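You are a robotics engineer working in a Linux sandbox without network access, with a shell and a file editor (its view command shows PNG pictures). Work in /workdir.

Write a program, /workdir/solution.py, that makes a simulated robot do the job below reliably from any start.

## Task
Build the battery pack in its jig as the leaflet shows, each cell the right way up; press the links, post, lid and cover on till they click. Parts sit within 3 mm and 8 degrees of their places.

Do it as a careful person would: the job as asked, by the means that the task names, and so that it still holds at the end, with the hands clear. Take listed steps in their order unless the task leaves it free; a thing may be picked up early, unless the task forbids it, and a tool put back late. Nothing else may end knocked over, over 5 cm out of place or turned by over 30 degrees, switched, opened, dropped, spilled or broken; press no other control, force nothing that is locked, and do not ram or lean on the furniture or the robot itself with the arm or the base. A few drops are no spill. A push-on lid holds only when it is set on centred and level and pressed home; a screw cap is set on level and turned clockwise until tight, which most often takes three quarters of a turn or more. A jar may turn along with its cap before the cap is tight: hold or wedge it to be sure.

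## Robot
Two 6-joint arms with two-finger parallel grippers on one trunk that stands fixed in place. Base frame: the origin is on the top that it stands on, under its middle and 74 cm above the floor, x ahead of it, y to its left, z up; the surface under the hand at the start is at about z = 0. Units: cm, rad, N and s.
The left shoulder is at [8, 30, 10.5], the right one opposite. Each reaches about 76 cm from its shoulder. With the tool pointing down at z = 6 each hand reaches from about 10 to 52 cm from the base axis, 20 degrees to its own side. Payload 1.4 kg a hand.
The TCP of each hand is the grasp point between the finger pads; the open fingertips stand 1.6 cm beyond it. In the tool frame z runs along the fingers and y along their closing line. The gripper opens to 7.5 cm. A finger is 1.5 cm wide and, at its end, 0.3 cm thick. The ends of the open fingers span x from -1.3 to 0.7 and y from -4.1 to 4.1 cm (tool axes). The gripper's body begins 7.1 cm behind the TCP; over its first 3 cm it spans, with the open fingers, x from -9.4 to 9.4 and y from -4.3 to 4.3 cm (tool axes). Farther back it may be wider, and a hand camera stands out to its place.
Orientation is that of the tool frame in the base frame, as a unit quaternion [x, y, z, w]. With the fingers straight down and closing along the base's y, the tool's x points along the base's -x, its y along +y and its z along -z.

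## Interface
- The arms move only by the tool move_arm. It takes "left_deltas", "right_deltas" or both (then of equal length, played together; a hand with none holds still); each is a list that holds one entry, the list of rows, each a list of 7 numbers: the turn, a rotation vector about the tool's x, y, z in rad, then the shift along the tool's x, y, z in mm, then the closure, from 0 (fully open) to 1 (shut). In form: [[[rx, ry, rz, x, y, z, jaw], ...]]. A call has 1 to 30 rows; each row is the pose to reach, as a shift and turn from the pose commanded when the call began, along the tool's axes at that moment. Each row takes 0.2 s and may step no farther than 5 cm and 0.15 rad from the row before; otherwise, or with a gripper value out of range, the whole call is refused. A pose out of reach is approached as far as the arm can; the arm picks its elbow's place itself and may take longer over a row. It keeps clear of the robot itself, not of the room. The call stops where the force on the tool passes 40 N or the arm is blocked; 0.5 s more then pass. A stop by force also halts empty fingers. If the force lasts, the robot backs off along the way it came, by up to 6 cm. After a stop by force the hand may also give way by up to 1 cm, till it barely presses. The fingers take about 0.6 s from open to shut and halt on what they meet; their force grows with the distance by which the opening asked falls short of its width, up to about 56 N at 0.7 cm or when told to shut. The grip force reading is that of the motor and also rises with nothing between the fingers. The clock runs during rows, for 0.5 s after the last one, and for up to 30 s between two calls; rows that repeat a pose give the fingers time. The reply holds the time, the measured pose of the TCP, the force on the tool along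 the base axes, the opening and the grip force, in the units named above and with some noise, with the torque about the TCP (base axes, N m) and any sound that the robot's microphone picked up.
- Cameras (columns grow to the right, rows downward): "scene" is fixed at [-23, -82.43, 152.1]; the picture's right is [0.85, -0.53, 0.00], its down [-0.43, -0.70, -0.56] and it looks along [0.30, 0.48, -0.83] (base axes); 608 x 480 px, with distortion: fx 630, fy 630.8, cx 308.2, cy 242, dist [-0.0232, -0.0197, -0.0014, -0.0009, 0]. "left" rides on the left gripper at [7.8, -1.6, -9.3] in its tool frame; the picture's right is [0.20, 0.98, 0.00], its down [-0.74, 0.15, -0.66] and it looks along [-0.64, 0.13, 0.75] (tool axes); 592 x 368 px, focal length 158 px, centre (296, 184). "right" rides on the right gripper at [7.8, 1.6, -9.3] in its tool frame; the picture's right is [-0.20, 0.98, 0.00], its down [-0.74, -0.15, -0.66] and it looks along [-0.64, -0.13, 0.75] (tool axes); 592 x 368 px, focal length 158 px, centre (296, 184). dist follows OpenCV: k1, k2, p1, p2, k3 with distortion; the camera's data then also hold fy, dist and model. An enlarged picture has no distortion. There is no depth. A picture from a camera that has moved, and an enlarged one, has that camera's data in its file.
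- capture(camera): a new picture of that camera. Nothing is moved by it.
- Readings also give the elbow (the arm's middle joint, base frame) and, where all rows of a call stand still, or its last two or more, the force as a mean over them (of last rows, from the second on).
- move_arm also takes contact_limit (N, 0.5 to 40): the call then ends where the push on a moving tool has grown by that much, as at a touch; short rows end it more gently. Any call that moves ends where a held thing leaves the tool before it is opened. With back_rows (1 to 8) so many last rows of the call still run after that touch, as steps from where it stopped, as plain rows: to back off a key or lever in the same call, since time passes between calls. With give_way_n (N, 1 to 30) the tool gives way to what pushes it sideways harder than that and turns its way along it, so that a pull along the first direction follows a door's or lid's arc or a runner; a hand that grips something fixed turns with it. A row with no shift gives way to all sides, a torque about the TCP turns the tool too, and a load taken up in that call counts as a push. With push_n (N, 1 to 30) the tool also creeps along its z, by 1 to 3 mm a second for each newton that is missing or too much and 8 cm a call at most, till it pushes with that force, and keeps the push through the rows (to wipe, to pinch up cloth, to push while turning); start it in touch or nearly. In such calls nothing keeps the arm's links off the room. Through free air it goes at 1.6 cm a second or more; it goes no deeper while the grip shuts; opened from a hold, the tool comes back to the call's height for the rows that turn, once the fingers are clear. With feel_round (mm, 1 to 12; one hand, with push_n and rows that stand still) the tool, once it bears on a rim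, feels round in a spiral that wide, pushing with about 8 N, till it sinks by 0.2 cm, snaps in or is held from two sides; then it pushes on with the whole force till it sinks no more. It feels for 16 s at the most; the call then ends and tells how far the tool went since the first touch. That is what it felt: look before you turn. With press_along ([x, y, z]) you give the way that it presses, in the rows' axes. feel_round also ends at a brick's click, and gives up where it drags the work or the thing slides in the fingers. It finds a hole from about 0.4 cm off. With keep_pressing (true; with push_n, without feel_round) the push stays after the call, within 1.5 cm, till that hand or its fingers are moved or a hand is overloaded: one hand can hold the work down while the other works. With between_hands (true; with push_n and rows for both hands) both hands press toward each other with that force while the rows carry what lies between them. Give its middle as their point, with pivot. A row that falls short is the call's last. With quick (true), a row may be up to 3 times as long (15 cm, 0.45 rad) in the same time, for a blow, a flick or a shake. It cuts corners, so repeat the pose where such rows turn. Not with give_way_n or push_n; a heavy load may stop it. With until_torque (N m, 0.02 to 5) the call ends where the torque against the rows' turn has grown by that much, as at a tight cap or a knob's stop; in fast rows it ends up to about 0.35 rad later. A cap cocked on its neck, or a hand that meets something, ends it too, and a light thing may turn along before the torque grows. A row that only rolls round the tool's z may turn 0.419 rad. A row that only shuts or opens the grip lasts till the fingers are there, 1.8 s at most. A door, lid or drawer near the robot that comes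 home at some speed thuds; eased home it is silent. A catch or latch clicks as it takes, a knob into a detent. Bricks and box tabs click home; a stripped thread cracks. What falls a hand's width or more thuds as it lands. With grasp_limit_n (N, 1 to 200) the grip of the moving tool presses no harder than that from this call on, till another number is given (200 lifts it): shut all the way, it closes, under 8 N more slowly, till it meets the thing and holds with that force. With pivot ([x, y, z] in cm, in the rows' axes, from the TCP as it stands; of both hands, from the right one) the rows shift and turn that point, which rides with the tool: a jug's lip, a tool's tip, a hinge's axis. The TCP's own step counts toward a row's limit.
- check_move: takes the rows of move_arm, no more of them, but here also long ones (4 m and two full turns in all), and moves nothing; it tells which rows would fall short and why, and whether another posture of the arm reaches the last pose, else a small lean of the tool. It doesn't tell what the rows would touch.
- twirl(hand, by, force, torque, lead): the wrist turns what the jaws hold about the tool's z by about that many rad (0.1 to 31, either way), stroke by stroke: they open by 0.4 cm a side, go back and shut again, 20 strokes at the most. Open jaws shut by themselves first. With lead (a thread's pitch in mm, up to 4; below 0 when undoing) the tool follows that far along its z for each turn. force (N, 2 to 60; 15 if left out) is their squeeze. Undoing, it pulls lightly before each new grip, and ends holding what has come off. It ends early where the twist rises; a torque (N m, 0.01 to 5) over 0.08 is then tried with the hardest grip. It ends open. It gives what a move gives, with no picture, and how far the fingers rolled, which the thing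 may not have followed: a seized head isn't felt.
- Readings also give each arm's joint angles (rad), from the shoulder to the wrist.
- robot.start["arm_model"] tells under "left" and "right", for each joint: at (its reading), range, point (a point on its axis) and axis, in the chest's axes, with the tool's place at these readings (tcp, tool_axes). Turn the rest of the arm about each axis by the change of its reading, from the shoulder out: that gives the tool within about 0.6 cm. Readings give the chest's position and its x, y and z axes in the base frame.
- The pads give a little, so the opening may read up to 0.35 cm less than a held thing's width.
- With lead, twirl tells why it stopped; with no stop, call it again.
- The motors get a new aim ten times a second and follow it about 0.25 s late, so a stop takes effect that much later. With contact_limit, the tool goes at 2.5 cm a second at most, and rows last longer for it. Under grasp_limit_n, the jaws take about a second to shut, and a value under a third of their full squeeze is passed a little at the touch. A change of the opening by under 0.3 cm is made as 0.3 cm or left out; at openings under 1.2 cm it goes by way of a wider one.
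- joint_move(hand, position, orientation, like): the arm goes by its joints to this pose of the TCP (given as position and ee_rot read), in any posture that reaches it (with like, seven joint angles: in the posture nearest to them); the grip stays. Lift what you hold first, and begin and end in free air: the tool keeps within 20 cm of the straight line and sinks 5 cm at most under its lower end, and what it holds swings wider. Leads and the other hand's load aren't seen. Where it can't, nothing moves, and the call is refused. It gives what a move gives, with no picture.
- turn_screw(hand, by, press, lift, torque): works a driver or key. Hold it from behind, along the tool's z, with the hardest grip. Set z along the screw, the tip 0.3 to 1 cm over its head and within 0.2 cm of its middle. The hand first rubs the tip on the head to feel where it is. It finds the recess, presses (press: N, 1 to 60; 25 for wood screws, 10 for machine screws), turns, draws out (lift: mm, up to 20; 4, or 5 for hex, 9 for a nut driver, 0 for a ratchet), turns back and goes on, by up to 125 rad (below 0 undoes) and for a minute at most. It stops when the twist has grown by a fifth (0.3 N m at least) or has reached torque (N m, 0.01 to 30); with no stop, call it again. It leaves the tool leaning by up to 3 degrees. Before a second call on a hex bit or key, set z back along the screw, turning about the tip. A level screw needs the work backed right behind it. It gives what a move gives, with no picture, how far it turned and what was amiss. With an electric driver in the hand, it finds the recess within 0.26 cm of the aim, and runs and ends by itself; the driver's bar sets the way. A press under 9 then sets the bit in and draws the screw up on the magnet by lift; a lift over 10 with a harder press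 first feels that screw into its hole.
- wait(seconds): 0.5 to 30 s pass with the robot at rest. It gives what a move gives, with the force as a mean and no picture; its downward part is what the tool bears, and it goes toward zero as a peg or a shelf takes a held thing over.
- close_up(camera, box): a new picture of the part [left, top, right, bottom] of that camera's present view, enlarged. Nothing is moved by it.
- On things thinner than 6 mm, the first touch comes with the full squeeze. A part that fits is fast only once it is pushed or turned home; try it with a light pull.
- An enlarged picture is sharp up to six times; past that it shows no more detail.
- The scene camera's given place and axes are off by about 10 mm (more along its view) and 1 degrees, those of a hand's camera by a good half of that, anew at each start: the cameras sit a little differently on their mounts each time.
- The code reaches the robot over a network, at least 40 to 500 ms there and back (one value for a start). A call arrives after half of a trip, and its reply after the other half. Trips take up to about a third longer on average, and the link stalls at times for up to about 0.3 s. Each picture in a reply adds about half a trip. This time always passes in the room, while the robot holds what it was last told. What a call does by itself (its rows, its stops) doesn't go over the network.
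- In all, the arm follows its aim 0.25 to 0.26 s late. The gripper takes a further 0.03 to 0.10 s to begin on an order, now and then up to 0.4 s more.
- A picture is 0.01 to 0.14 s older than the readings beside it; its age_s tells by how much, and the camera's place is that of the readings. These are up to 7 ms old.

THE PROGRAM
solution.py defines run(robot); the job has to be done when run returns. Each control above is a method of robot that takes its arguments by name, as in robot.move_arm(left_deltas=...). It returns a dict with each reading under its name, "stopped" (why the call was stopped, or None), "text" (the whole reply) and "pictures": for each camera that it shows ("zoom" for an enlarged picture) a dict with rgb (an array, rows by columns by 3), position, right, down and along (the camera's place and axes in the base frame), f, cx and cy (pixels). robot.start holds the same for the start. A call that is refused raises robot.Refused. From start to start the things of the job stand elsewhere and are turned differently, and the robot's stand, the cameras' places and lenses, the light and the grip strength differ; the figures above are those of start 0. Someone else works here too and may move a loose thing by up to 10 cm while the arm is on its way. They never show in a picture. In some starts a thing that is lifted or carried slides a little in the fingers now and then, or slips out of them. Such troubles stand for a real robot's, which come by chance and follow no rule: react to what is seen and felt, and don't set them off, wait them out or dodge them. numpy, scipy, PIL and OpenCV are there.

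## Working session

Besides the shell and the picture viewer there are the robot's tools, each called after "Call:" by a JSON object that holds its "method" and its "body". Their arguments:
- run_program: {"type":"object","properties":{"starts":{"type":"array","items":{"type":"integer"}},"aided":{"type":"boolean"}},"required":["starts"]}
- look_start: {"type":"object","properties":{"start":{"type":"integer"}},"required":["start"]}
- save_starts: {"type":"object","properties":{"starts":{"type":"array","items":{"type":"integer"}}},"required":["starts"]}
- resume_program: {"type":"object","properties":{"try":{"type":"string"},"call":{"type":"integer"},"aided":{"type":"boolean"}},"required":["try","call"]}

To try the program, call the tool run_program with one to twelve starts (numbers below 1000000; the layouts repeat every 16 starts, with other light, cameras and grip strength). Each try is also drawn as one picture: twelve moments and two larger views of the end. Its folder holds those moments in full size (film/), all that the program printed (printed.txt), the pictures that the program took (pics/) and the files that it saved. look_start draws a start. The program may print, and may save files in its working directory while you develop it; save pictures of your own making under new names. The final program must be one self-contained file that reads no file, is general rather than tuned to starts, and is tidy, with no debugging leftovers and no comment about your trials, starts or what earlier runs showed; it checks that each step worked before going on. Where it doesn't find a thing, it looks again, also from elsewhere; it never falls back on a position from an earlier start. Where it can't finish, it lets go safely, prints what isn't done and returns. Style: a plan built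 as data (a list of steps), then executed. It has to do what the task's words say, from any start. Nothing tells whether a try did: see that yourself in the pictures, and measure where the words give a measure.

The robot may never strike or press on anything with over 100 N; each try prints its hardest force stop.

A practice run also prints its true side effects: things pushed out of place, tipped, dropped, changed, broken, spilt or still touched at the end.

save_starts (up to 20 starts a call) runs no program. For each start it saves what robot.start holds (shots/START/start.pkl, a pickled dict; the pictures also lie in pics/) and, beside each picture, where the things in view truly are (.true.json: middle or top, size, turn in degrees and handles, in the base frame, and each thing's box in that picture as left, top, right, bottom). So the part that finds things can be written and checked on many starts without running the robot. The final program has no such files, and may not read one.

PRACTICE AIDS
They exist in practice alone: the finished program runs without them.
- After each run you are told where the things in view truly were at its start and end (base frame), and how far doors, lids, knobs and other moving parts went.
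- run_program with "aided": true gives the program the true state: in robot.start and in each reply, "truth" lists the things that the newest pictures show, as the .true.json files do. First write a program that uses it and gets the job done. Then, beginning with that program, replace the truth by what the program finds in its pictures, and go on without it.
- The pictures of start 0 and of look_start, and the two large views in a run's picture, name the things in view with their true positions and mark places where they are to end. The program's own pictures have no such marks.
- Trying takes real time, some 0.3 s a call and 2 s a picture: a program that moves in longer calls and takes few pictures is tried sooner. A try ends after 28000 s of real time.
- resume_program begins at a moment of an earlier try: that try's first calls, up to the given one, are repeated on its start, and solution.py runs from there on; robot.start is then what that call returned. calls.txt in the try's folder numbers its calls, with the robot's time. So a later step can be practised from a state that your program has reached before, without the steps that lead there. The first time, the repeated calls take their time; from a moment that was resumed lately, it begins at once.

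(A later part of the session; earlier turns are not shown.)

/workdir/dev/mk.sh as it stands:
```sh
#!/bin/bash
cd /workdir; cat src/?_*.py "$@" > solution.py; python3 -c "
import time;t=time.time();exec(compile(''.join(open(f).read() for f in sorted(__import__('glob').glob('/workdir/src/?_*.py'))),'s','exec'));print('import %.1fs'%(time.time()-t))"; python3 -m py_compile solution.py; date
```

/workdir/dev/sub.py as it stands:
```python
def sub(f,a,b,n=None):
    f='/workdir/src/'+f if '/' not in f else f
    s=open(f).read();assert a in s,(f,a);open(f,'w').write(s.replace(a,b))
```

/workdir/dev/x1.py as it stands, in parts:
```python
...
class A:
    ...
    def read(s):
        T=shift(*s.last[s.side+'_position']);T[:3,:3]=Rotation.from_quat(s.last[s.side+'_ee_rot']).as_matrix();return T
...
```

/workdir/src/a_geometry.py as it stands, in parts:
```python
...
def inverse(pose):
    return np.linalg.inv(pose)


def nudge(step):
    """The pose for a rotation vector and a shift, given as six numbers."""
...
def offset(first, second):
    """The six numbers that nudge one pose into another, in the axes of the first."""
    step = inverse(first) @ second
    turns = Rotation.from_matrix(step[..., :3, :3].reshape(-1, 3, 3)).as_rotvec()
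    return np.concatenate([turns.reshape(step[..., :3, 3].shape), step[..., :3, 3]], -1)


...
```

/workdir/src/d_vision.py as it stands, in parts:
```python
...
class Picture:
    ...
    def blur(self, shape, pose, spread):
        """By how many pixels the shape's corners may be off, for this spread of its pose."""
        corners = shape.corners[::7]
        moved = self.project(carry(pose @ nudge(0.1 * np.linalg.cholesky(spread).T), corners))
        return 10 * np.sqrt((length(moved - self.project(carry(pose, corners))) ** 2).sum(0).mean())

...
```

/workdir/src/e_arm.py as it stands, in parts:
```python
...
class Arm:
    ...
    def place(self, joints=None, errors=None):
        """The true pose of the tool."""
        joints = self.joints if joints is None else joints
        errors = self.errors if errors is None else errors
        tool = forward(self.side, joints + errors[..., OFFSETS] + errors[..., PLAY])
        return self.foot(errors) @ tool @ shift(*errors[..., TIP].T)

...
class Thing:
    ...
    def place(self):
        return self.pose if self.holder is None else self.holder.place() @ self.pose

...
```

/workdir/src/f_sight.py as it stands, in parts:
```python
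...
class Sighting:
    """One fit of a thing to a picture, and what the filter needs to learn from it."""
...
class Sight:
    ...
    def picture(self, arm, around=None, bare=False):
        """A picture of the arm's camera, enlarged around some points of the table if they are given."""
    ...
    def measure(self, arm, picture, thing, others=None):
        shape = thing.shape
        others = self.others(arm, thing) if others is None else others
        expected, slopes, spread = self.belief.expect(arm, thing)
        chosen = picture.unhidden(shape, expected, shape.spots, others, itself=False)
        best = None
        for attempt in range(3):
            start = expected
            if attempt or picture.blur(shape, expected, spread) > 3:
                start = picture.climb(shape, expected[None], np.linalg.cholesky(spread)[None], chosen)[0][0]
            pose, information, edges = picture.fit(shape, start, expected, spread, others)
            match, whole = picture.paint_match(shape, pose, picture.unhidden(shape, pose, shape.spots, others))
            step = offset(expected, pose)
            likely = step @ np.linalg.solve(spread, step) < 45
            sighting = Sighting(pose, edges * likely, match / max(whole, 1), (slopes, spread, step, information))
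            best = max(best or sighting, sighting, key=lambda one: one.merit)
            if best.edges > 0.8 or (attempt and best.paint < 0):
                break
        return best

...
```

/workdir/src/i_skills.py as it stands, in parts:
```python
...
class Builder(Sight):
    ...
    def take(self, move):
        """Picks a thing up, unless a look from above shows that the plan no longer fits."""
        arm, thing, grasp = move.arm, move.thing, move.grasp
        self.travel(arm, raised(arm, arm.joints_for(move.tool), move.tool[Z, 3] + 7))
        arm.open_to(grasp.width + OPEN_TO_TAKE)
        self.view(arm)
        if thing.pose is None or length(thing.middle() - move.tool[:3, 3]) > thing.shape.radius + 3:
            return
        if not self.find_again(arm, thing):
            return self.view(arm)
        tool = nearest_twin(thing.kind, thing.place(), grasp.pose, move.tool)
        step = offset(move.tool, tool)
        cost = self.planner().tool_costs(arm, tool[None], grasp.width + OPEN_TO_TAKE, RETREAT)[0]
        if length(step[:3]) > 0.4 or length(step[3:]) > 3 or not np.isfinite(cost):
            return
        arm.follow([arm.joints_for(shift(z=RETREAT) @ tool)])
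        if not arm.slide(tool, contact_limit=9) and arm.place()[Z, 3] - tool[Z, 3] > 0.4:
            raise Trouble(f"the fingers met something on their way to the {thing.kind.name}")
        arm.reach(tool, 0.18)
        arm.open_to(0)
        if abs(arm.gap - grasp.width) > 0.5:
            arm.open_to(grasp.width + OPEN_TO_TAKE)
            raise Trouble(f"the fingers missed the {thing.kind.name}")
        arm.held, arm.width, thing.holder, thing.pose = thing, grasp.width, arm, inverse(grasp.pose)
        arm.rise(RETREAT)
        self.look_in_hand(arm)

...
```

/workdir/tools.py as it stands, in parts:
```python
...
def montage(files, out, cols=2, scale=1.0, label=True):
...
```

```bash
cd /workdir && cat src/g_ground.py src/h_planner.py dev/common.py dev/plan1.py dev/sub.py
```

```text
# ---------------------------------------------------------------- free space

CORNER, EXTENT = np.array([-15, -100]), (95, 200)
SQUARES = grid(*map(np.arange, EXTENT)) + CORNER + 0.5
AXES = np.array([shoulder(side)[:2, 3] for side in SIDES])
REACH = length(SQUARES[:, None] - AXES).min(1)
ON_ROBOT = (REACH < 4.5) | (length(SQUARES) < 5.5)
TALL, LOW = 25, 6
TUCKED_RADIUS, TUCKED_HEIGHT = 22, 17
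FINE, NEAR, WIDE = range(3)


class Ground:
    """How high unknown things may stand on each square of the table: no higher than where a camera saw past."""

    def __init__(self):
        self.heights = np.where(REACH < TUCKED_RADIUS + 12, TUCKED_HEIGHT - 6, TALL)
        self.pictures = []

    def carve(self, things):
        for arm, joints, picture in self.pictures:
            eye = arm.eye(joints)
            table = cv2.medianBlur(np.uint8(picture.off_table < 3), 5) > 0
            known = picture.mask([(thing.shape.solids, inverse(eye) @ thing.place()) for thing in things], 4)
            bare, low = (cv2.erode(np.uint8(mask & ~picture.covered), disc(2)) > 0 for mask in (table, table | known))
            for level in range(0, TALL, 3):
                points = carry(inverse(eye), np.c_[SQUARES, np.full(len(SQUARES), level)])
                pixels = picture.project(points)
                shown = picture.inside(pixels) & (points[:, Z] > 1) & (eye[Z, 3] - level > 0.3 * length(points))
                free = shown & (bare if level < LOW else low)[picture.index(pixels)]
                self.heights[free] = np.minimum(self.heights[free], level)
        self.pictures = []


class Relief:
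    """The heights of all that stands on the table, by the millimetre, grown by a fine, a near and a wide margin."""

    def __init__(self, ground, things):
        ground.carve(things)
        bodies = [carry(thing.place(), solid.corners) for thing in things for solid in thing.shape.solids]
        layer = np.zeros(np.multiply(EXTENT, 10), np.uint8)
        for corners in sorted(bodies, key=lambda corners: corners[:, Z].max()):
            hull = cv2.convexHull(np.int32((corners[:, :2] - CORNER) * 10)[:, ::-1].copy())
            cv2.fillConvexPoly(layer, hull, round(10 * corners[:, Z].max()))
        ground.heights[cv2.dilate(layer[5::10, 5::10].copy(), disc(2)).ravel() > 0] = 0
        self.bare = cv2.erode(np.uint8(ground.heights == 0).reshape(EXTENT), disc(3)).ravel() > 0
        unknown = np.uint8(np.where(ON_ROBOT, TALL, ground.heights * (ground.heights > LOW))).reshape(EXTENT)
        layer, self.layers = np.maximum(layer, np.kron(unknown, np.full((10, 10), 10, np.uint8))), []
        for margin in (1, 4, 10):
            layer = cv2.dilate(layer, disc(margin))
            self.layers.append(layer)

    def room(self, points, margin):
        """How far the lowest of some points stays above what is under it."""
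        layer = self.layers[margin]
        index = np.clip(((points[..., :2] - CORNER) * 10).astype(int), 0, np.subtract(layer.shape, 1))
        return (points[..., Z] - layer[index[..., 0], index[..., 1]] / 10).min(-1)


def finger_points():
    shares = np.linspace(0, 1, 4)[:, None, None]
    rings = np.concatenate([low + shares * (high - low) for low, high in (one.outlines for one in finger_solids(1, -6.3))])
    return np.concatenate([rings.reshape(-1, 3)] + [
        rings[:, side] + share * (rings[:, side + 1] - rings[:, side]) for side in (0, 2) for share in (0.25, 0.5, 0.75)])


FINGER_POINTS = finger_points()
BODY_POINTS = np.r_[grid(np.linspace(-9.4, 0.9, 7), np.linspace(-4.3, 4.3, 5), [-6.3]),
                    grid([-9.4, -4.4, 0.9], [-4.3, 0, 4.3], [-9, -12, -16]),
                    grid([4, 7.3, 9.7], [-2.9, 0, 2.9], [-9.6, -12.5])]


def hand_points(arm, joints, gaps):
    """Points on the fingers, and on the gripper's body, the camera and the wrist."""
    tools, gaps = arm.place(joints), np.reshape(gaps, (-1, 1, 1))
    fingers = FINGER_POINTS + np.sign(FINGER_POINTS) * [0, 1, 0] * (gaps - 1) / 2
    body = BODY_POINTS + np.sign(BODY_POINTS) * [0, 1, 0] * np.maximum(gaps / 2 - 1.3, 0) * (BODY_POINTS[:, Z:] > -7)
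    elbow, pitch, wrist = (pose[:, :3, 3] for pose in arm.foot(arm.errors) @ np.array(links(arm.side, joints)[:3]))
    forearm = np.stack([wrist, pitch, 0.7 * pitch + 0.3 * elbow], 1) - [0, 0, 3.5]
    forearm[..., Z] += TALL * (forearm[..., Z] > TUCKED_HEIGHT + 4)
    return carry(tools, fingers), np.concatenate([carry(tools, body), forearm], 1)


# ---------------------------------------------------------------- planning

OPEN_TO_TAKE, OPEN_TO_LEAVE = 1.5, 0.6
RETREAT = 3.0
STOP_COST = 5.0


@dataclass
class Goal:
    """Where a part is to end, and how far above that it may be let go."""
    pose: np.ndarray
    drops: tuple = (0.0,)


@dataclass
class Move:
    """An arm's next errand: to take a thing, or to leave it at a pose (final, or a stop on the way)."""
    arm: Arm
    thing: Thing
    grasp: Grasp
    tool: np.ndarray
    target: np.ndarray = None
    drop: float = 0.0
    final: bool = False


def raised(arm, joints, height):
    """A posture lifted till the tool is that high: straight up as far as that goes, then by the shoulder."""
    pose = arm.place(joints)
    for posture in arm.joints_for(shift(z=np.linspace(0, max(height - pose[Z, 3], 0), 12)) @ pose):
        if joint_room(posture) < min(0.1, joint_room(joints) - 1e-6):
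            break
        joints = posture
    postures = joints - np.outer(np.arange(0, min(1.0, joints[1] - LOWEST[1] - 0.1), 0.01), np.eye(6)[1])
    high = arm.place(postures)[:, Z, 3] > height - 0.01
    return postures[high.argmax() if high.any() else -1]


def tucked(arm, heading):
    return backward(arm.side, over_table(arm.side, heading, TUCKED_RADIUS, TUCKED_HEIGHT))


def heading_of(arm, joints):
    return float(np.clip(-SIDES[arm.side] * joints[0], -1.3, 1.25))


class Planner:
    """Chooses arms, grasps, stops and routes for the bench as it is known just now."""

    def __init__(self, arms, relief):
        self.arms, self.relief = arms, relief

    def tool_costs(self, arm, tools, gaps, lift):
        """How awkward each tool pose is, coming down from that far above; infinite where it will not do."""
        joints = arm.joints_for(np.stack([tools, shift(z=lift) @ tools]))
        room = joint_room(joints).min(0)
        some = (room > 0.07) & (np.abs(tools[..., Z, Y]) < 0.12)
        costs = np.full(room.shape, np.inf)
        if some.any():
            fingers, body = hand_points(arm, joints[0][some], np.broadcast_to(gaps, room.shape)[some])
            clear = (self.relief.room(fingers, FINE) > 0.12) & (self.relief.room(body, NEAR) > 0.8)
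            costs[some] = (np.where(clear, 0, np.inf) + 0.7 * (self.relief.room(fingers, NEAR) < 0.12)
                           + np.clip(2.3 - self.relief.room(body, WIDE), 0, 2)
                           + 40 * np.maximum(0.3 - room[some], 0) ** 2 + 4 * (1 + tools[some][:, Z, Z]))
        return costs

    def hold_costs(self, holds, kind, poses, opening, lift):
        """For each pose of a part and each hold (an arm and a grasp): the least cost, and the tool's pose for it."""
        costs, tools = [], []
        for arm, some in itertools.groupby(holds, key=lambda hold: hold[0]):
            chosen = [grasp for _, grasp in some]
            options = poses[:, None, None] @ kind.twins[:, None] @ np.array([grasp.pose for grasp in chosen])
            each = self.tool_costs(arm, options, np.array([grasp.width for grasp in chosen]) + opening, lift)
            costs.append(each.min(1))
            tools.append(np.take_along_axis(options, each.argmin(1)[:, None, :, None, None], 1)[:, 0])
        return np.concatenate(costs, 1), np.concatenate(tools, 1)

    def hover(self, kind, pose):
        """How far above this pose a part is clear of all around it."""
        return max(0.9 - self.relief.room(carry(pose, np.r_[kind.shape.corners, kind.shape.spots]) * [1, 1, 0], NEAR)
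                   - carry(pose, kind.shape.corners)[:, Z].min(), 1.2)

    def stops(self, kind):
        """Groups of poses on free table at which a part can be set down, one group for each spot."""
        spots = SQUARES[self.relief.bare & (REACH < 48) & (REACH > 16) & (SQUARES[:, X] > 9)]
        around = grid(*[np.linspace(-1, 1, 13)] * 2, [0])
        around = around[length(around) <= 1] * (length(kind.shape.corners - kind.shape.middle).max() + 0.5)
        spots = spots[self.relief.room(np.c_[spots, np.zeros(len(spots))][:, None] + around, WIDE) == 0]
        lies = np.concatenate([kind.turned(rest) for rest in kind.rests[:max(kind.parks, 1)]])
        while len(spots):
            spot = spots[np.argmin(length(spots[:, None] - AXES).max(1))]
            spots = spots[length(spots - spot) > (6 if len(lies) > 2 else 3.5)]
            yield shift(*spot) @ lies

    def next_move(self, things, goal):
        """The first move on the cheapest way for one of these like things to the goal."""
        kind, held = things[0].kind, isinstance(things[0].holder, Arm)
        holds = [(arm, grasp) for arm in self.arms for grasp in kind.grasps]
        if held:
            arm = things[0].holder
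            holds.append((arm, Grasp(inverse(things[0].pose), arm.width, 0)))
            taking, take_tools = np.r_[[np.inf] * (len(holds) - 1), 0][None], None
        else:
            places = np.array([thing.place() for thing in things])
            taking, take_tools = self.hold_costs(holds, kind, places, OPEN_TO_TAKE, RETREAT)
        own = np.array([grasp.cost for _, grasp in holds])
        lift = max(self.hover(kind, goal.pose) - min(goal.drops), RETREAT)
        ends = [self.hold_costs(holds, kind, shift(z=[drop]) @ goal.pose, OPEN_TO_LEAVE, max(lift - drop, RETREAT))
                for drop in goal.drops]
        ending = np.concatenate([costs + drop for (costs, _), drop in zip(ends, goal.drops)])
        to_go = ending.min(0)
        if (taking + own + to_go).min() > STOP_COST + 1:
            groups = list(self.stops(kind))
            if not groups:
                raise Trouble("there is no room on the table")
            stops = np.concatenate(groups)
            stopping = np.concatenate([self.hold_costs(holds, kind, group, OPEN_TO_TAKE, RETREAT)[0] for group in groups])
            regrasps = np.where(np.arange(len(holds)) < len(holds) - held, own, np.inf)
            for _ in range(3):
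                by_stop = stopping + STOP_COST + (stopping + regrasps + to_go).min(1, keepdims=True)
                to_go = np.minimum(to_go, by_stop.min(0))
        totals = taking + own + to_go
        which, hold = np.unravel_index(totals.argmin(), totals.shape)
        if not np.isfinite(totals.min()):
            raise Trouble(f"no arm can bring the {kind.name} to its place")
        arm, grasp = holds[hold]
        if not held:
            return Move(arm, things[which], grasp, take_tools[which, hold])
        if ending[:, hold].min() == to_go[hold]:
            end = ending[:, hold].argmin()
            return Move(arm, things[0], grasp, ends[end][1][0, hold], goal.pose, goal.drops[end], True)
        stop = stops[by_stop[:, hold].argmin()]
        return Move(arm, things[0], grasp, self.hold_costs([holds[hold]], kind, stop[None], OPEN_TO_TAKE, RETREAT)[1][0, 0], stop)

    def route_cost(self, arm, stations):
        """How much of a route passes close to something; infinite if it passes too close."""
        joints = np.concatenate([np.linspace(start, end, int(np.abs(end - start).max() / 0.025) + 2)
                                 for start, end in zip(stations, stations[1:])])
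        points = list(hand_points(arm, joints, arm.gap))
        if arm.held:
            points.append(carry(arm.place(joints) @ arm.held.pose, arm.held.shape.corners))
        near, wide = (self.relief.room(np.concatenate(points, 1), margin) for margin in (NEAR, WIDE))
        return np.clip(2 - wide, 0, 2).sum() + 0.01 * len(joints) if near.min() > 0.6 else np.inf

    def route(self, arm, end):
        """Stations from where the arm is to a posture: up, across and down, or else drawn in close to its own axis."""
        start, routes = arm.joints, []
        for height in (0, 11, 14, 17, 21):
            first, last = raised(arm, start, height), raised(arm, end, height)
            routes.append([first, last])
        for height in (14, 17):
            first, last = raised(arm, start, height), raised(arm, end, height)
            routes.append([first, *(tucked(arm, heading_of(arm, joints)) for joints in (first, last)), last])
        costs = [self.route_cost(arm, stations) + 0.1 * number for number, stations in enumerate(routes)]
        if not np.isfinite(min(costs)):
            raise Trouble("the way is blocked")
        stations = [start, *routes[np.argmin(costs)], end]
        return [one for before, one in zip(stations, stations[1:]) if np.abs(one - before).max() > 1e-6] or [end]
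import sys,pickle,glob,json,time,os
sys.path.insert(0,'/workdir')
import tools
for _f in sorted(glob.glob('/workdir/src/?_*.py')): exec(compile(open(_f).read(),_f,'exec'))
np.set_printoptions(precision=3,suppress=True,linewidth=200)
def overlay(p,items,k=1,others=()):
    im=cv2.resize(np.ascontiguousarray(p.rgb[:,:,::-1]),None,fx=k,fy=k,interpolation=cv2.INTER_CUBIC)
    for sh,M in items:
        P,_=p.outline(sh,M,others,3)
        for u,v in np.rint((p.project(carry(M,P))+0.5)*k-0.5).astype(int): im[v,u]=(255,0,255);im[v,u+1]=(255,255,255)
    return im
def fitdims(make,par,views,fixed=(),reaches=(5,4,3,3,2.5,2,2,2),sd=.3,quiet=False):
    """views: dicts p,key,arg,pre(optional pose between key pose and object),others ; poses: dict key->[M,M0,sd6]"""
    views,poses=views;par=dict(par);keys=[k for k in par if k not in fixed];p0=np.array([par[k] for k in keys]);nk=len(keys);pk=list(poses)
    for rc in reaches:
        N=nk+6*len(pk);H=np.zeros((N,N));b=np.zeros(N);qs=[];cache={}
        H[:nk,:nk]+=np.eye(nk)/sd**2;b[:nk]+=(np.array([par[k] for k in keys])-p0)/sd**2
        for v in views:
            a=v.get('arg')
            if a not in cache:
                sh=make(par,a);cache[a]=sh,np.array([(make(dict(par,**{k:par[k]+1e-4}),a).edges[:,:6]-sh.edges[:,:6])/1e-4 for k in keys])
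            sh,dE=cache[a];p=v['p'];M=poses[v['key']][0];P,al=p.outline(sh,M,v.get('others',()),3)
            if 'keep' in v: k_=v['keep'](P);P,al=P[k_],al[k_]
            E=sh.edges;D=E[:,3:6]-E[:,:3];t=np.clip(((P[:,None]-E[:,:3])*D).sum(2)/np.maximum((D*D).sum(1),1e-12),0,1)
            e=length(E[:,:3]+t[...,None]*D-P[:,None]).argmin(1);t=t[np.arange(len(P)),e]
            S=carry(M,P);px=p.project(S);n=unit(p.project(carry(M,P+.01*al))-px)[:,::-1]*[1,-1];off,w=p.nearest_edges(px,n,rc);r=-off
            g=p.focal/S[:,2:]*np.c_[n,-(n*S[:,:2]).sum(1)/S[:,2]]@M[:3,:3]
            J=np.c_[((dE[:,e,:3]+t[:,None]*(dE[:,e,3:]-dE[:,e,:3]))*g).sum(2).T,np.cross(P,g),g];sc=max(.8,rc/2.5);W=w/(1+(r/sc)**2)**2/sc**2*.3
            ix=np.r_[np.arange(nk),nk+6*pk.index(v['key'])+np.arange(6)];H[np.ix_(ix,ix)]+=J.T@(J*W[:,None]);b[ix]+=J.T@(W*r);qs.append((w*(np.abs(r)<1)).mean())
        for i,k in enumerate(pk):
            M,M0,s=poses[k];ix=nk+6*i+np.arange(6);H[ix,ix]+=1/np.array(s)**2;b[ix]+=offset(M0,M)/np.array(s)**2
        x=-np.linalg.solve(H,b)
        for k,d in zip(keys,x): par[k]+=d
        for i,k in enumerate(pk): poses[k][0]=poses[k][0]@nudge(x[nk+6*i:nk+6*i+6])
    s=np.sqrt(np.diag(np.linalg.inv(H)))
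    if not quiet: print('q',np.round(np.percentile(qs,[0,10,50,90]),2),', '.join('%s=%.3f(%.0f)'%(k,par[k],1000*e) for k,e in zip(keys,s)))
    return par
def load(name):
    st=pickle.load(open(name,'rb'))
    class R: start=pickle.load(open('/workdir/shots/0/start.pkl','rb'))
    w=Builder(R)
    for a,d in zip(w.arms,st['arms']): a.__dict__.update(d)
    w.belief.spread=st['spread'];w.ground.heights=st['heights']
    for t,(p,h) in zip(w.things,st['things']):
        t.pose=p;t.holder=None if h is None else (w.arms if h[0]=='arm' else w.things)[h[1]]
        if h and h[0]=='arm': t.holder.held=t
    return w
def brief(T): return '(%.2f %.2f %.2f y%.1f t%.1f)' % (*T[:3, 3], math.degrees(math.atan2(T[1, 0], T[0, 0]) if abs(T[2, 2]) > .5 else math.atan2(T[1, 2], T[0, 2])), math.degrees(math.acos(np.clip(T[2, 2], -1, 1))))
exec(open('/workdir/dev/common.py').read())
ims=[]
for d in sys.argv[1:]:
    w=load(d+'/state.pkl');pl=w.planner();im=cv2.applyColorMap(np.uint8(np.sqrt(pl.relief.layers[0]/250.)*255),cv2.COLORMAP_TURBO)
    im[np.kron(pl.relief.bare.reshape(EXTENT),np.ones((10,10)))*(pl.relief.layers[2]==0)>0]=(90,90,90)
    ims.append(cv2.resize(im[::-1,::-1],None,fx=.38,fy=.38,interpolation=cv2.INTER_AREA))
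    out=[];t0=time.time()
    for a in w.arms: a.aim=tucked(a,PARKED)
    for st in PLAN:
        txt=st.name.replace(' ','')[:9]+':'
        try:
          for k in range(8):
            held=[a.held for a in w.arms if a.held];things=held or [t for t in w.known() if t.kind is st.kind and t.loose]
            pl=w.planner();m=pl.next_move(things,Goal(w.one(st.onto).place()@st.seat,st.drops));a=m.arm;tilt=math.degrees(math.acos(min(1,-m.tool[2,2])))
            for o in w.arms:
                if o is not a and np.abs(o.aim-tucked(o,PARKED)).max()>.1: pl.route(o,tucked(o,PARKED));o.aim=tucked(o,PARKED)
            if not held:
                n=len(pl.route(a,raised(a,a.joints_for(m.tool),m.tool[2,3]+7)));txt+='%s%.0f'%(a.side[0].upper(),tilt)+'*'*(n>3)
                a.held=m.thing;a.width=a.gap=m.grasp.width;m.thing.holder=a;m.thing.pose=inverse(m.grasp.pose);a.aim=a.joints=a.joints_for(shift(z=3)@m.tool)
            else:
                n=len(pl.route(a,a.joints_for(shift(z=(pl.hover(st.kind,m.target)-m.drop) if m.final else 3)@m.tool)));a.held=None;a.aim=a.joints=a.joints_for(shift(z=6)@m.tool)
                if m.final: m.thing.holder=w.one(st.onto);m.thing.pose=st.seat;txt+='>%.0f'%tilt+('d%.1f'%m.drop if m.drop else '')+'*'*(n>3);break
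                m.thing.holder=None;m.thing.pose=m.target;txt+='>(%.0f,%.0f)%.0f '%(*m.target[:2,3],tilt)
        except Trouble as e:
            txt+=' !!!'+str(e)
            for a in w.arms: a.held=None
            t=things[0];t.holder=w.one(st.onto);t.pose=st.seat
        out.append(txt)
    print(d[-7:],'%.0fs'%(time.time()-t0),' | '.join(o.split(':')[1] if 'cell' in o or '-up' in o or 'link' in o else o for o in out))
tools.montage(ims,'/workdir/tmp/a.png',2)
def sub(f,a,b,n=None):
    f='/workdir/src/'+f if '/' not in f else f
    s=open(f).read();assert a in s,(f,a);open(f,'w').write(s.replace(a,b))
```

Call:
{"method": "run_program", "body": {"starts": [34], "aided": true}}

```text
start 34: the program ran to its end; ended at 109 s after 85 calls; force stops 0; side effects: bp sensor is still touched; picture: runs/018_start34/film.png
truly, at the start (base frame, cm): pack base middle [40.1, -3.2, 2.7], turned -109.0 degrees; green cell middle [16.1, 23.6, 2.2], turned -152.0 degrees; green cell middle [26.4, 16.6, 2.5], turned -81.0 degrees; green cell middle [25.8, 20.7, 2.5], turned -81.0 degrees; green cell middle [27.1, 12.4, 2.5], turned -81.0 degrees; green cell middle [27.7, 8.3, 2.5], turned -81.0 degrees; green cell middle [30.5, 25.7, 2.5], turned -81.0 degrees; green cell middle [40.2, 21.9, 2.2], turned -95.0 degrees; green cell middle [31.1, 21.6, 2.5], turned -81.0 degrees; green cell middle [37.9, 16.3, 2.2], turned 62.0 degrees; green cell middle [33.1, 9.1, 2.5], turned -81.0 degrees; heat sensor middle [45.2, -20.9, 2.4], turned -81.0 degrees; cell link middle [39.5, -29.9, 0.5], turned -97.0 degrees; cell link middle [47.7, -40.1, 0.5], turned 142.0 degrees; cell link middle [14.3, -34.9, 0.5], turned -54.0 degrees; cell link middle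 [29.1, -33.0, 0.5], turned 7.0 degrees
truly, at the end (base frame, cm): pack base middle [28.0, -8.1, 3.1], turned -81.0 degrees; green cell middle [26.4, 16.6, 2.5], turned -81.0 degrees; green cell middle [27.1, 12.4, 2.5], turned -81.0 degrees; green cell middle [27.7, 8.3, 2.5], turned -81.0 degrees; green cell middle [30.5, 25.7, 2.5], turned -81.0 degrees; green cell middle [40.2, 21.9, 2.2], turned -95.0 degrees; green cell middle [31.1, 21.6, 2.5], turned -81.0 degrees; green cell middle [37.9, 16.3, 2.2], turned 62.0 degrees; green cell middle [33.1, 9.1, 2.5], turned -81.0 degrees; heat sensor middle [45.4, -21.0, 5.4], turned -81.0 degrees; cell link middle [39.5, -29.9, 0.5], turned -97.0 degrees; cell link middle [47.7, -40.1, 0.5], turned 142.0 degrees; cell link middle [14.3, -34.9, 0.5], turned -54.0 degrees; cell link middle [29.1, -33.0, 0.5], turned 7.0 degrees; terminal post middle [21.8, -23.4, 1.0], turned -90.0 degrees; pack lid middle [39.5, -42.0, 1.8], turned 94.0 degrees
Stopped: the sensor does not show in the fingers. Not done: heat sensor into its hole, plus-up cell 1, plus-up cell 2, plus-up cell 3, plus-up cell 4, plus-up cell 5, minus-up cell 1, minus-up cell 2, minus-up cell 3, minus-up cell 4, minus-up cell 5, link 1, link 2, link 3, link 4, terminal post, lid, contact cover.
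```

```bash
cd /workdir && sed -n '/^BEGIN/,$p' runs/018_start34/out.txt | cut -c1-190
```

```text
BEGIN  cpu 28.8/30
NEXT_MOVE right base (41.98 -6.76 -0.15 y-111.6 t0.1) w5.6 tool [41.91 -6.92  2.84] tilt 10  drop 0.00 final False cpu 0.0/30
  P r t72 n27 [42.02 -6.89  9.95] off [1.07 0.28 1.07] w F [-1. -2.  1.] g0.00 
  P r t73 n1 [42.15 -6.77  9.79] off [ 1.2  -1.8   2.75] c F [1. 0. 1.] g7.10 
  M 72 r rack e0.97 p0.78 OK (32.15 14.50 0.11 y96.0 t0.2) step [-0.14 -0.16 -0.02  1.03 -0.87  1.42]
  M 73 r cell e0.67 p0.71 OK (30.27 5.74 0.22 y-25.7 t0.2) step [-0.07  0.24 -0.09  1.57 -3.74  2.16]
VIEW missing  cpu 1.1/31
  M 74 r base e0.83 p0.87 OK (41.91 -6.62 -0.14 y-111.3 t0.2) step [ 0.06 -0.08  0.35 -0.82 -1.14  0.08]
  P r t76 n2 [41.9  -6.89  5.66] off [ 0.62 -1.07 -1.76] w F [ 0.  0. -0.] g7.10 
  P r t78 n4 [41.74 -6.83  2.86] off [-0.95 -0.53  0.22] w F [2. 2. 1.] g7.10 
  P r t80 n1 [41.77 -6.82  2.76] off [ 2.38 -0.72  4.67] c F [2. 1. 1.] g5.53 
  P r t82 n5 [41.66 -6.99  5.12] off [-1.11 -1.65 -6.38] w F [-0. -0. -2.] g5.53 
  M 75 r base e0.84 p0.95 OK (41.79 -6.64 2.25 y-111.5 t0.7) step [ 0.07  0.15 -0.1  -2.45  0.03  0.91]
NEXT_MOVE right base (41.79 -6.64 2.25 y-111.5 t0.7) w5.6 tool [ 29.81 -11.39   3.07] tilt 10 (29.76 -10.97 0.17 y-84.0 t0.2) drop 0.00 final True cpu 0.0/32
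  P r t85 n12 [ 29.64 -11.4    5.  ] off [-1.71 -0.09  1.45] w F [-0. -2.  0.] g5.53 
  M 76 r jig e0.83 p0.95 OK (30.03 -10.71 0.08 y-83.8 t0.3) step [ 0.31 -0.09  0.12 -2.37  2.95  1.07]
  M 77 r base e0.84 p0.90 OK (29.32 -11.25 2.04 y-84.0 t0.4) step [ 0.03 -0.02 -0.    0.01  0.01  0.03]
  P r t87 n1 [ 29.78 -11.39   4.32] off [-0.23 -0.11 -0.37] w F [ 1. -0. -1.] g5.53 
  P r t88 n2 [ 29.78 -11.35   3.75] off [-0.17  0.27  2.26] w F [3. 0. 1.] g5.53 
  P r t90 n4 [ 29.83 -11.46   3.12] off [ 0.35 -0.82  1.69] w F [0. 0. 0.] g5.53 
  P r t90 n1 [ 29.82 -11.46   3.14] off [-0.1   0.01  0.2 ] c F [ 1.  1. -1.] g5.53 
  P r t92 n1 [ 29.82 -11.45   3.14] off [-0.1   0.11  0.2 ] c F [ 1.  0. -1.] g6.22 
  P r t93 n5 [ 29.98 -11.33   6.38] off [1.6  1.22 2.42] w F [-1.  0. -2.] g6.22 
  P r t94 n1 [ 30.1  -11.21   9.62] off [1.18 1.14 2.38] w F [2. 2. 1.] g6.22 
  M 78 r jig e0.73 p0.95 OK (29.86 -11.02 0.01 y-84.1 t0.1) step [ 0.14 -0.06 -0.1   0.69  1.04  0.26]
  M 79 r base e0.86 p0.85 OK (29.68 -10.98 0.19 y-83.9 t0.3) step [-0.25 -0.21  0.05  0.04 -0.67  0.13]
INSPECT base into the jig [-0.24 -0.2   0.05  0.03 -0.62  0.12] cpu 0.9/34
ACCOMPLISH base into the jig ============================== cpu 3.9/34
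NEXT_MOVE right sensor (46.23 -24.38 0.29 y-11.7 t0.0) w0.8 tool [ 46.23 -24.38   4.79] tilt 0  drop 0.00 final False cpu 0.0/34
  P r t98 n10 [ 46.18 -24.41  11.85] off [-0.35 -0.38  0.06] w F [1. 0. 0.] g6.22 
  P r t99 n1 [ 46.16 -24.48  11.87] off [-1.68  1.19  3.43] c F [-2. -0. -0.] g2.33 
  M 80 r sensor stand e0.97 p0.86 OK (46.32 -24.53 -0.04 y96.0 t0.1) step [ 0.07  0.08 -0.1  -1.32  0.33 -0.31]
  M 81 r link e0.99 p0.48 OK (40.19 -33.10 0.14 y79.8 t0.2) step [ 0.    0.17  0.21 -1.22 -0.58  1.41]
VIEW missing  cpu 1.1/35
  M 82 r sensor e0.97 p0.34 OK (46.34 -24.43 0.28 y-11.7 t0.0) step [ 0.03  0.03  0.01  1.24 -0.24 -0.07]
  P r t102 n2 [ 46.37 -24.46   7.56] off [ 0.3  -0.2  -2.23] w F [3. 1. 1.] g2.33 
  P r t104 n4 [ 46.18 -24.45   4.7 ] off [-1.59 -0.12 -0.89] w F [ 0. -0.  0.] g2.33 
  P r t105 n1 [ 46.27 -24.39   4.52] off [-0.68  0.45 -2.7 ] w F [-5. -1. -1.] g2.33 
  P r t106 n1 [ 46.27 -24.54   4.79] off [-0.64 -1.   -0.  ] w F [-2. -1. -1.] g2.33 
  P r t106 n1 [ 46.37 -24.57   4.77] off [0.38 0.21 2.15] c F [ 0.  0. -0.] g0.65 
  P r t108 n5 [ 46.51 -24.61   7.8 ] off [ 1.42 -0.36  0.31] w F [ 0. -0. -1.] g0.65 
  M 83 r sensor e0.87 p-0.97 -- (46.51 -24.54 3.32 y107.8 t0.4) step [-0.03  0.19  0.    0.96 -0.06  0.11]
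  M 84 r sensor e0.88 p-0.96 -- (46.51 -24.59 3.39 y107.7 t2.3) step [0.21 2.25 0.   0.51 0.01 0.77]
TROUBLE in accomplish the sensor does not show in the fingers
```

```bash
cd /workdir && cat tools.py | head -40; python3 -c "
import tools,cv2
ims=[cv2.imread('runs/018_start34/dbg/%04d.jpg'%n) for n in (76,79,82,83)]
tools.montage(ims,'tmp/a.png',2)"; ls runs/018_start34/ runs/018_start34/pics | tail -8
```

```text
import cv2, numpy as np, glob, sys
def montage(files, out, cols=2, scale=1.0, label=True):
    ims=[]
    for f in files:
        im=cv2.imread(f) if isinstance(f,str) else f.copy()
        if scale!=1: im=cv2.resize(im,None,fx=scale,fy=scale,interpolation=cv2.INTER_AREA if scale<1 else cv2.INTER_CUBIC)
        if label and isinstance(f,str): cv2.putText(im,f.split('/')[-1][:-4],(3,14),0,0.45,(0,255,255),1)
        ims.append(im)
    h=max(i.shape[0] for i in ims); w=max(i.shape[1] for i in ims)
    rows=(len(ims)+cols-1)//cols
    M=np.zeros((rows*h,cols*w,3),np.uint8)
    for k,im in enumerate(ims):
        M[k//cols*h:k//cols*h+im.shape[0],k%cols*w:k%cols*w+im.shape[1]]=im
    cv2.imwrite(out,M)
if __name__=="__main__":
    montage(sys.argv[4:],sys.argv[1],int(sys.argv[2]),float(sys.argv[3]))
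def plot(series,w=260,h=230,xr=None,yr=None,title=''):
    im=np.full((h,w,3),255,np.uint8);al=np.concatenate([np.c_[x,y] for x,y in series]);lo,hi=al.min(0),al.max(0)
    if xr: lo[0],hi[0]=xr
    if yr: lo[1],hi[1]=yr
    f=lambda p:np.int32(np.c_[10+(p[:,0]-lo[0])/(hi[0]-lo[0]+1e-9)*(w-20),h-10-(p[:,1]-lo[1])/(hi[1]-lo[1]+1e-9)*(h-30)])
    z=f(np.zeros((1,2)))[0];cv2.line(im,(0,int(z[1])),(w,int(z[1])),(200,200,200));cv2.line(im,(int(z[0]),0),(int(z[0]),h),(200,200,200))
    for k,(x,y) in enumerate(series):
        c=[(200,0,0),(0,0,200),(0,150,0),(150,0,150),(0,150,150),(0,0,0)][k%6];P=f(np.c_[x,y]);cv2.polylines(im,[P],False,c,1)
        for p in P: cv2.circle(im,tuple(map(int,p)),2,c,-1)
    cv2.putText(im,'%s x%.1f..%.1f y%.1f..%.1f'%(title,lo[0],hi[0],lo[1],hi[1]),(2,12),0,.38,(0,0,0),1);cv2.rectangle(im,(0,0),(w-1,h-1),(0,0,0));return im
092_zoom.json
092_zoom.png
093_zoom.json
093_zoom.png
101_zoom.json
101_zoom.png
102_zoom.json
102_zoom.png
```

View /workdir/tmp/a.png

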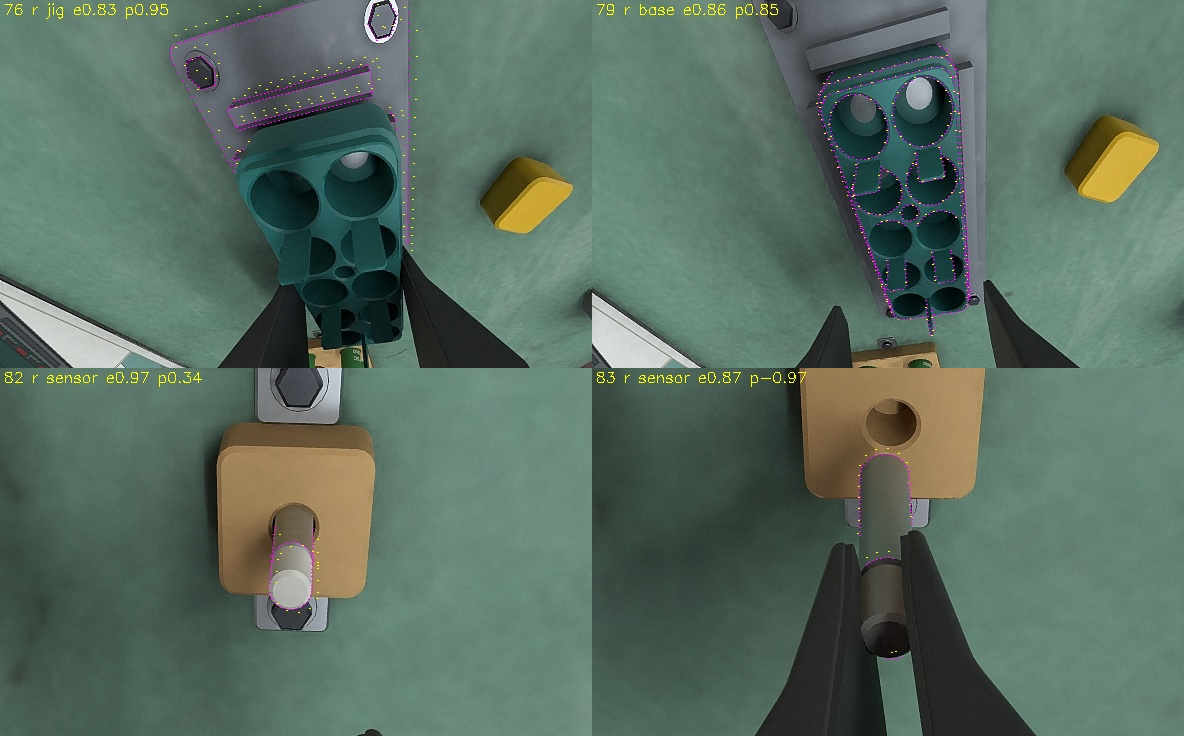

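```bash
cd /workdir && cat > /tmp/p.py <<'EOF'
exec(open('/workdir/dev/sub.py').read())
sub('f_sight.py','''            start = expected
            if attempt or picture.blur(shape, expected, spread) > 3:
''','''            start = expected
            if attempt != (picture.blur(shape, expected, spread) > 3):
''')
sub('f_sight.py','''            sighting = Sighting(pose, edges * likely, match / max(whole, 1), (slopes, spread, step, information))
''','''            paint = max(match / max(whole, 1), 0.3 if thing.holder is arm else -1)
            sighting = Sighting(pose, edges * likely, paint, (slopes, spread, step, information))
''')
sub('i_skills.py','''        arm.held, arm.width, thing.holder, thing.pose = thing, grasp.width, arm, inverse(grasp.pose)
''','''        slip = nudge(offset(arm.place(), tool) * [0, 1, 0, 1, 0, 1])
        arm.held, arm.width, thing.holder, thing.pose = thing, grasp.width, arm, slip @ inverse(grasp.pose)
''')
EOF
python3 /tmp/p.py && dev/mk.sh dev/hooks.py
```

```text
import 0.9s
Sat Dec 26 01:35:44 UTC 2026
```

Call:
{"method": "run_program", "body": {"starts": [34,32], "aided": true}}

```text
start 34: the program ran to its end; ended at 355 s after 234 calls; force stops 0; side effects: bp cell2 is still touched; picture: runs/019_start34/film.png
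truly, at the start (base frame, cm): pack base middle [40.1, -3.2, 2.7], turned -109.0 degrees; green cell middle [16.1, 23.6, 2.2], turned -152.0 degrees; green cell middle [26.4, 16.6, 2.5], turned -81.0 degrees; green cell middle [25.8, 20.7, 2.5], turned -81.0 degrees; green cell middle [27.1, 12.4, 2.5], turned -81.0 degrees; green cell middle [27.7, 8.3, 2.5], turned -81.0 degrees; green cell middle [30.5, 25.7, 2.5], turned -81.0 degrees; green cell middle [40.2, 21.9, 2.2], turned -95.0 degrees; green cell middle [31.1, 21.6, 2.5], turned -81.0 degrees; green cell middle [37.9, 16.3, 2.2], turned 62.0 degrees; green cell middle [33.1, 9.1, 2.5], turned -81.0 degrees; heat sensor middle [45.2, -20.9, 2.4], turned -81.0 degrees; cell link middle [39.5, -29.9, 0.5], turned -97.0 degrees; cell link middle [47.7, -40.1, 0.5], turned 142.0 degrees; cell link middle [14.3, -34.9, 0.5], turned -54.0 degrees; cell link middle [29.1, -33.0, 0.5], turned 7.0 degrees
truly, at the end (base frame, cm): pack base middle [28.0, -8.0, 3.1], turned -81.0 degrees; green cell middle [16.1, 23.6, 2.2], turned -152.0 degrees; green cell middle [26.4, 16.6, 2.5], turned -81.0 degrees; green cell middle [29.0, -5.6, 8.5], turned 166.0 degrees; green cell middle [27.1, 12.4, 2.5], turned -81.0 degrees; green cell middle [26.0, -3.3, 2.9], turned -130.0 degrees; green cell middle [30.5, 25.7, 2.5], turned -81.0 degrees; green cell middle [40.2, 21.9, 2.2], turned -95.0 degrees; green cell middle [31.1, 21.6, 2.5], turned -81.0 degrees; green cell middle [37.9, 16.3, 2.2], turned 62.0 degrees; green cell middle [33.1, 9.1, 2.5], turned -81.0 degrees; heat sensor middle [28.3, -9.8, 3.7], turned 166.0 degrees; cell link middle [39.5, -29.9, 0.5], turned -97.0 degrees; cell link middle [47.7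, -40.1, 0.5], turned 142.0 degrees; cell link middle [14.3, -34.9, 0.5], turned -54.0 degrees; cell link middle [29.1, -33.0, 0.5], turned 7.0 degrees
Stopped: the cell does not go in. Not done: plus-up cell 2, plus-up cell 3, plus-up cell 4, plus-up cell 5, minus-up cell 1, minus-up cell 2, minus-up cell 3, minus-up cell 4, minus-up cell 5, link 1, link 2, link 3, link 4, terminal post, lid, contact cover.

start 32: the program ran to its end; ended at 375 s after 222 calls; force stops 0; side effects: bp cell6 is still touched; picture: runs/019_start32/film.png
truly, at the start (base frame, cm): pack base middle [14.8, 12.1, 2.7], turned 91.0 degrees; green cell middle [14.8, 28.5, 2.2], turned -84.0 degrees; green cell middle [26.4, 26.6, 2.5], turned -81.0 degrees; green cell middle [19.0, 31.4, 2.2], turned 161.0 degrees; green cell middle [27.1, 22.4, 2.5], turned -81.0 degrees; green cell middle [38.9, 6.1, 2.2], turned 60.0 degrees; green cell middle [30.5, 35.7, 2.5], turned -81.0 degrees; green cell middle [31.8, 27.4, 2.5], turned -81.0 degrees; green cell middle [31.1, 31.6, 2.5], turned -81.0 degrees; green cell middle [32.4, 23.3, 2.5], turned -81.0 degrees; green cell middle [33.1, 19.1, 2.5], turned -81.0 degrees; heat sensor middle [45.2, -10.9, 2.4], turned -81.0 degrees; cell link middle [24.5, -25.7, 0.5], turned 130.0 degrees; cell link middle [13.3, -9.1, 0.5], turned -148.0 degrees; cell link middle [15.1, -1.8, 0.5], turned 29.0 degrees; cell link middle [47.0, -29.9, 0.5], turned -103.0 degrees
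truly, at the end (base frame, cm): pack base middle [28.0, 2.0, 3.1], turned -81.0 degrees; green cell middle [14.8, 28.5, 2.2], turned -84.0 degrees; green cell middle [26.4, 26.6, 2.5], turned -81.0 degrees; green cell middle [19.0, 31.4, 2.2], turned 161.0 degrees; green cell middle [27.1, 22.4, 2.5], turned -81.0 degrees; green cell middle [38.9, 6.1, 2.2], turned 60.0 degrees; green cell middle [30.5, 35.7, 2.5], turned -81.0 degrees; green cell middle [28.9, 4.5, 8.6], turned -31.0 degrees; green cell middle [31.1, 31.6, 2.5], turned -81.0 degrees; green cell middle [25.9, 6.7, 2.9], turned 36.0 degrees; green cell middle [33.1, 19.1, 2.5], turned -81.0 degrees; heat sensor middle [28.3, 0.3, 3.7], turned 150.0 degrees; cell link middle [24.5, -25.7, 0.5], turned 130.0 degrees; cell link middle [47.0, -29.9, 0.5], turned -103.0 degrees; pack lid middle [35.4, -29.5, 1.8], turned 99.0 degrees; contact cover middle [42.8, -23.1, 1.1], turned 119.0 degrees
Stopped: the cell does not go in. Not done: plus-up cell 2, plus-up cell 3, plus-up cell 4, plus-up cell 5, minus-up cell 1, minus-up cell 2, minus-up cell 3, minus-up cell 4, minus-up cell 5, link 1, link 2, link 3, link 4, terminal post, lid, contact cover.
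```

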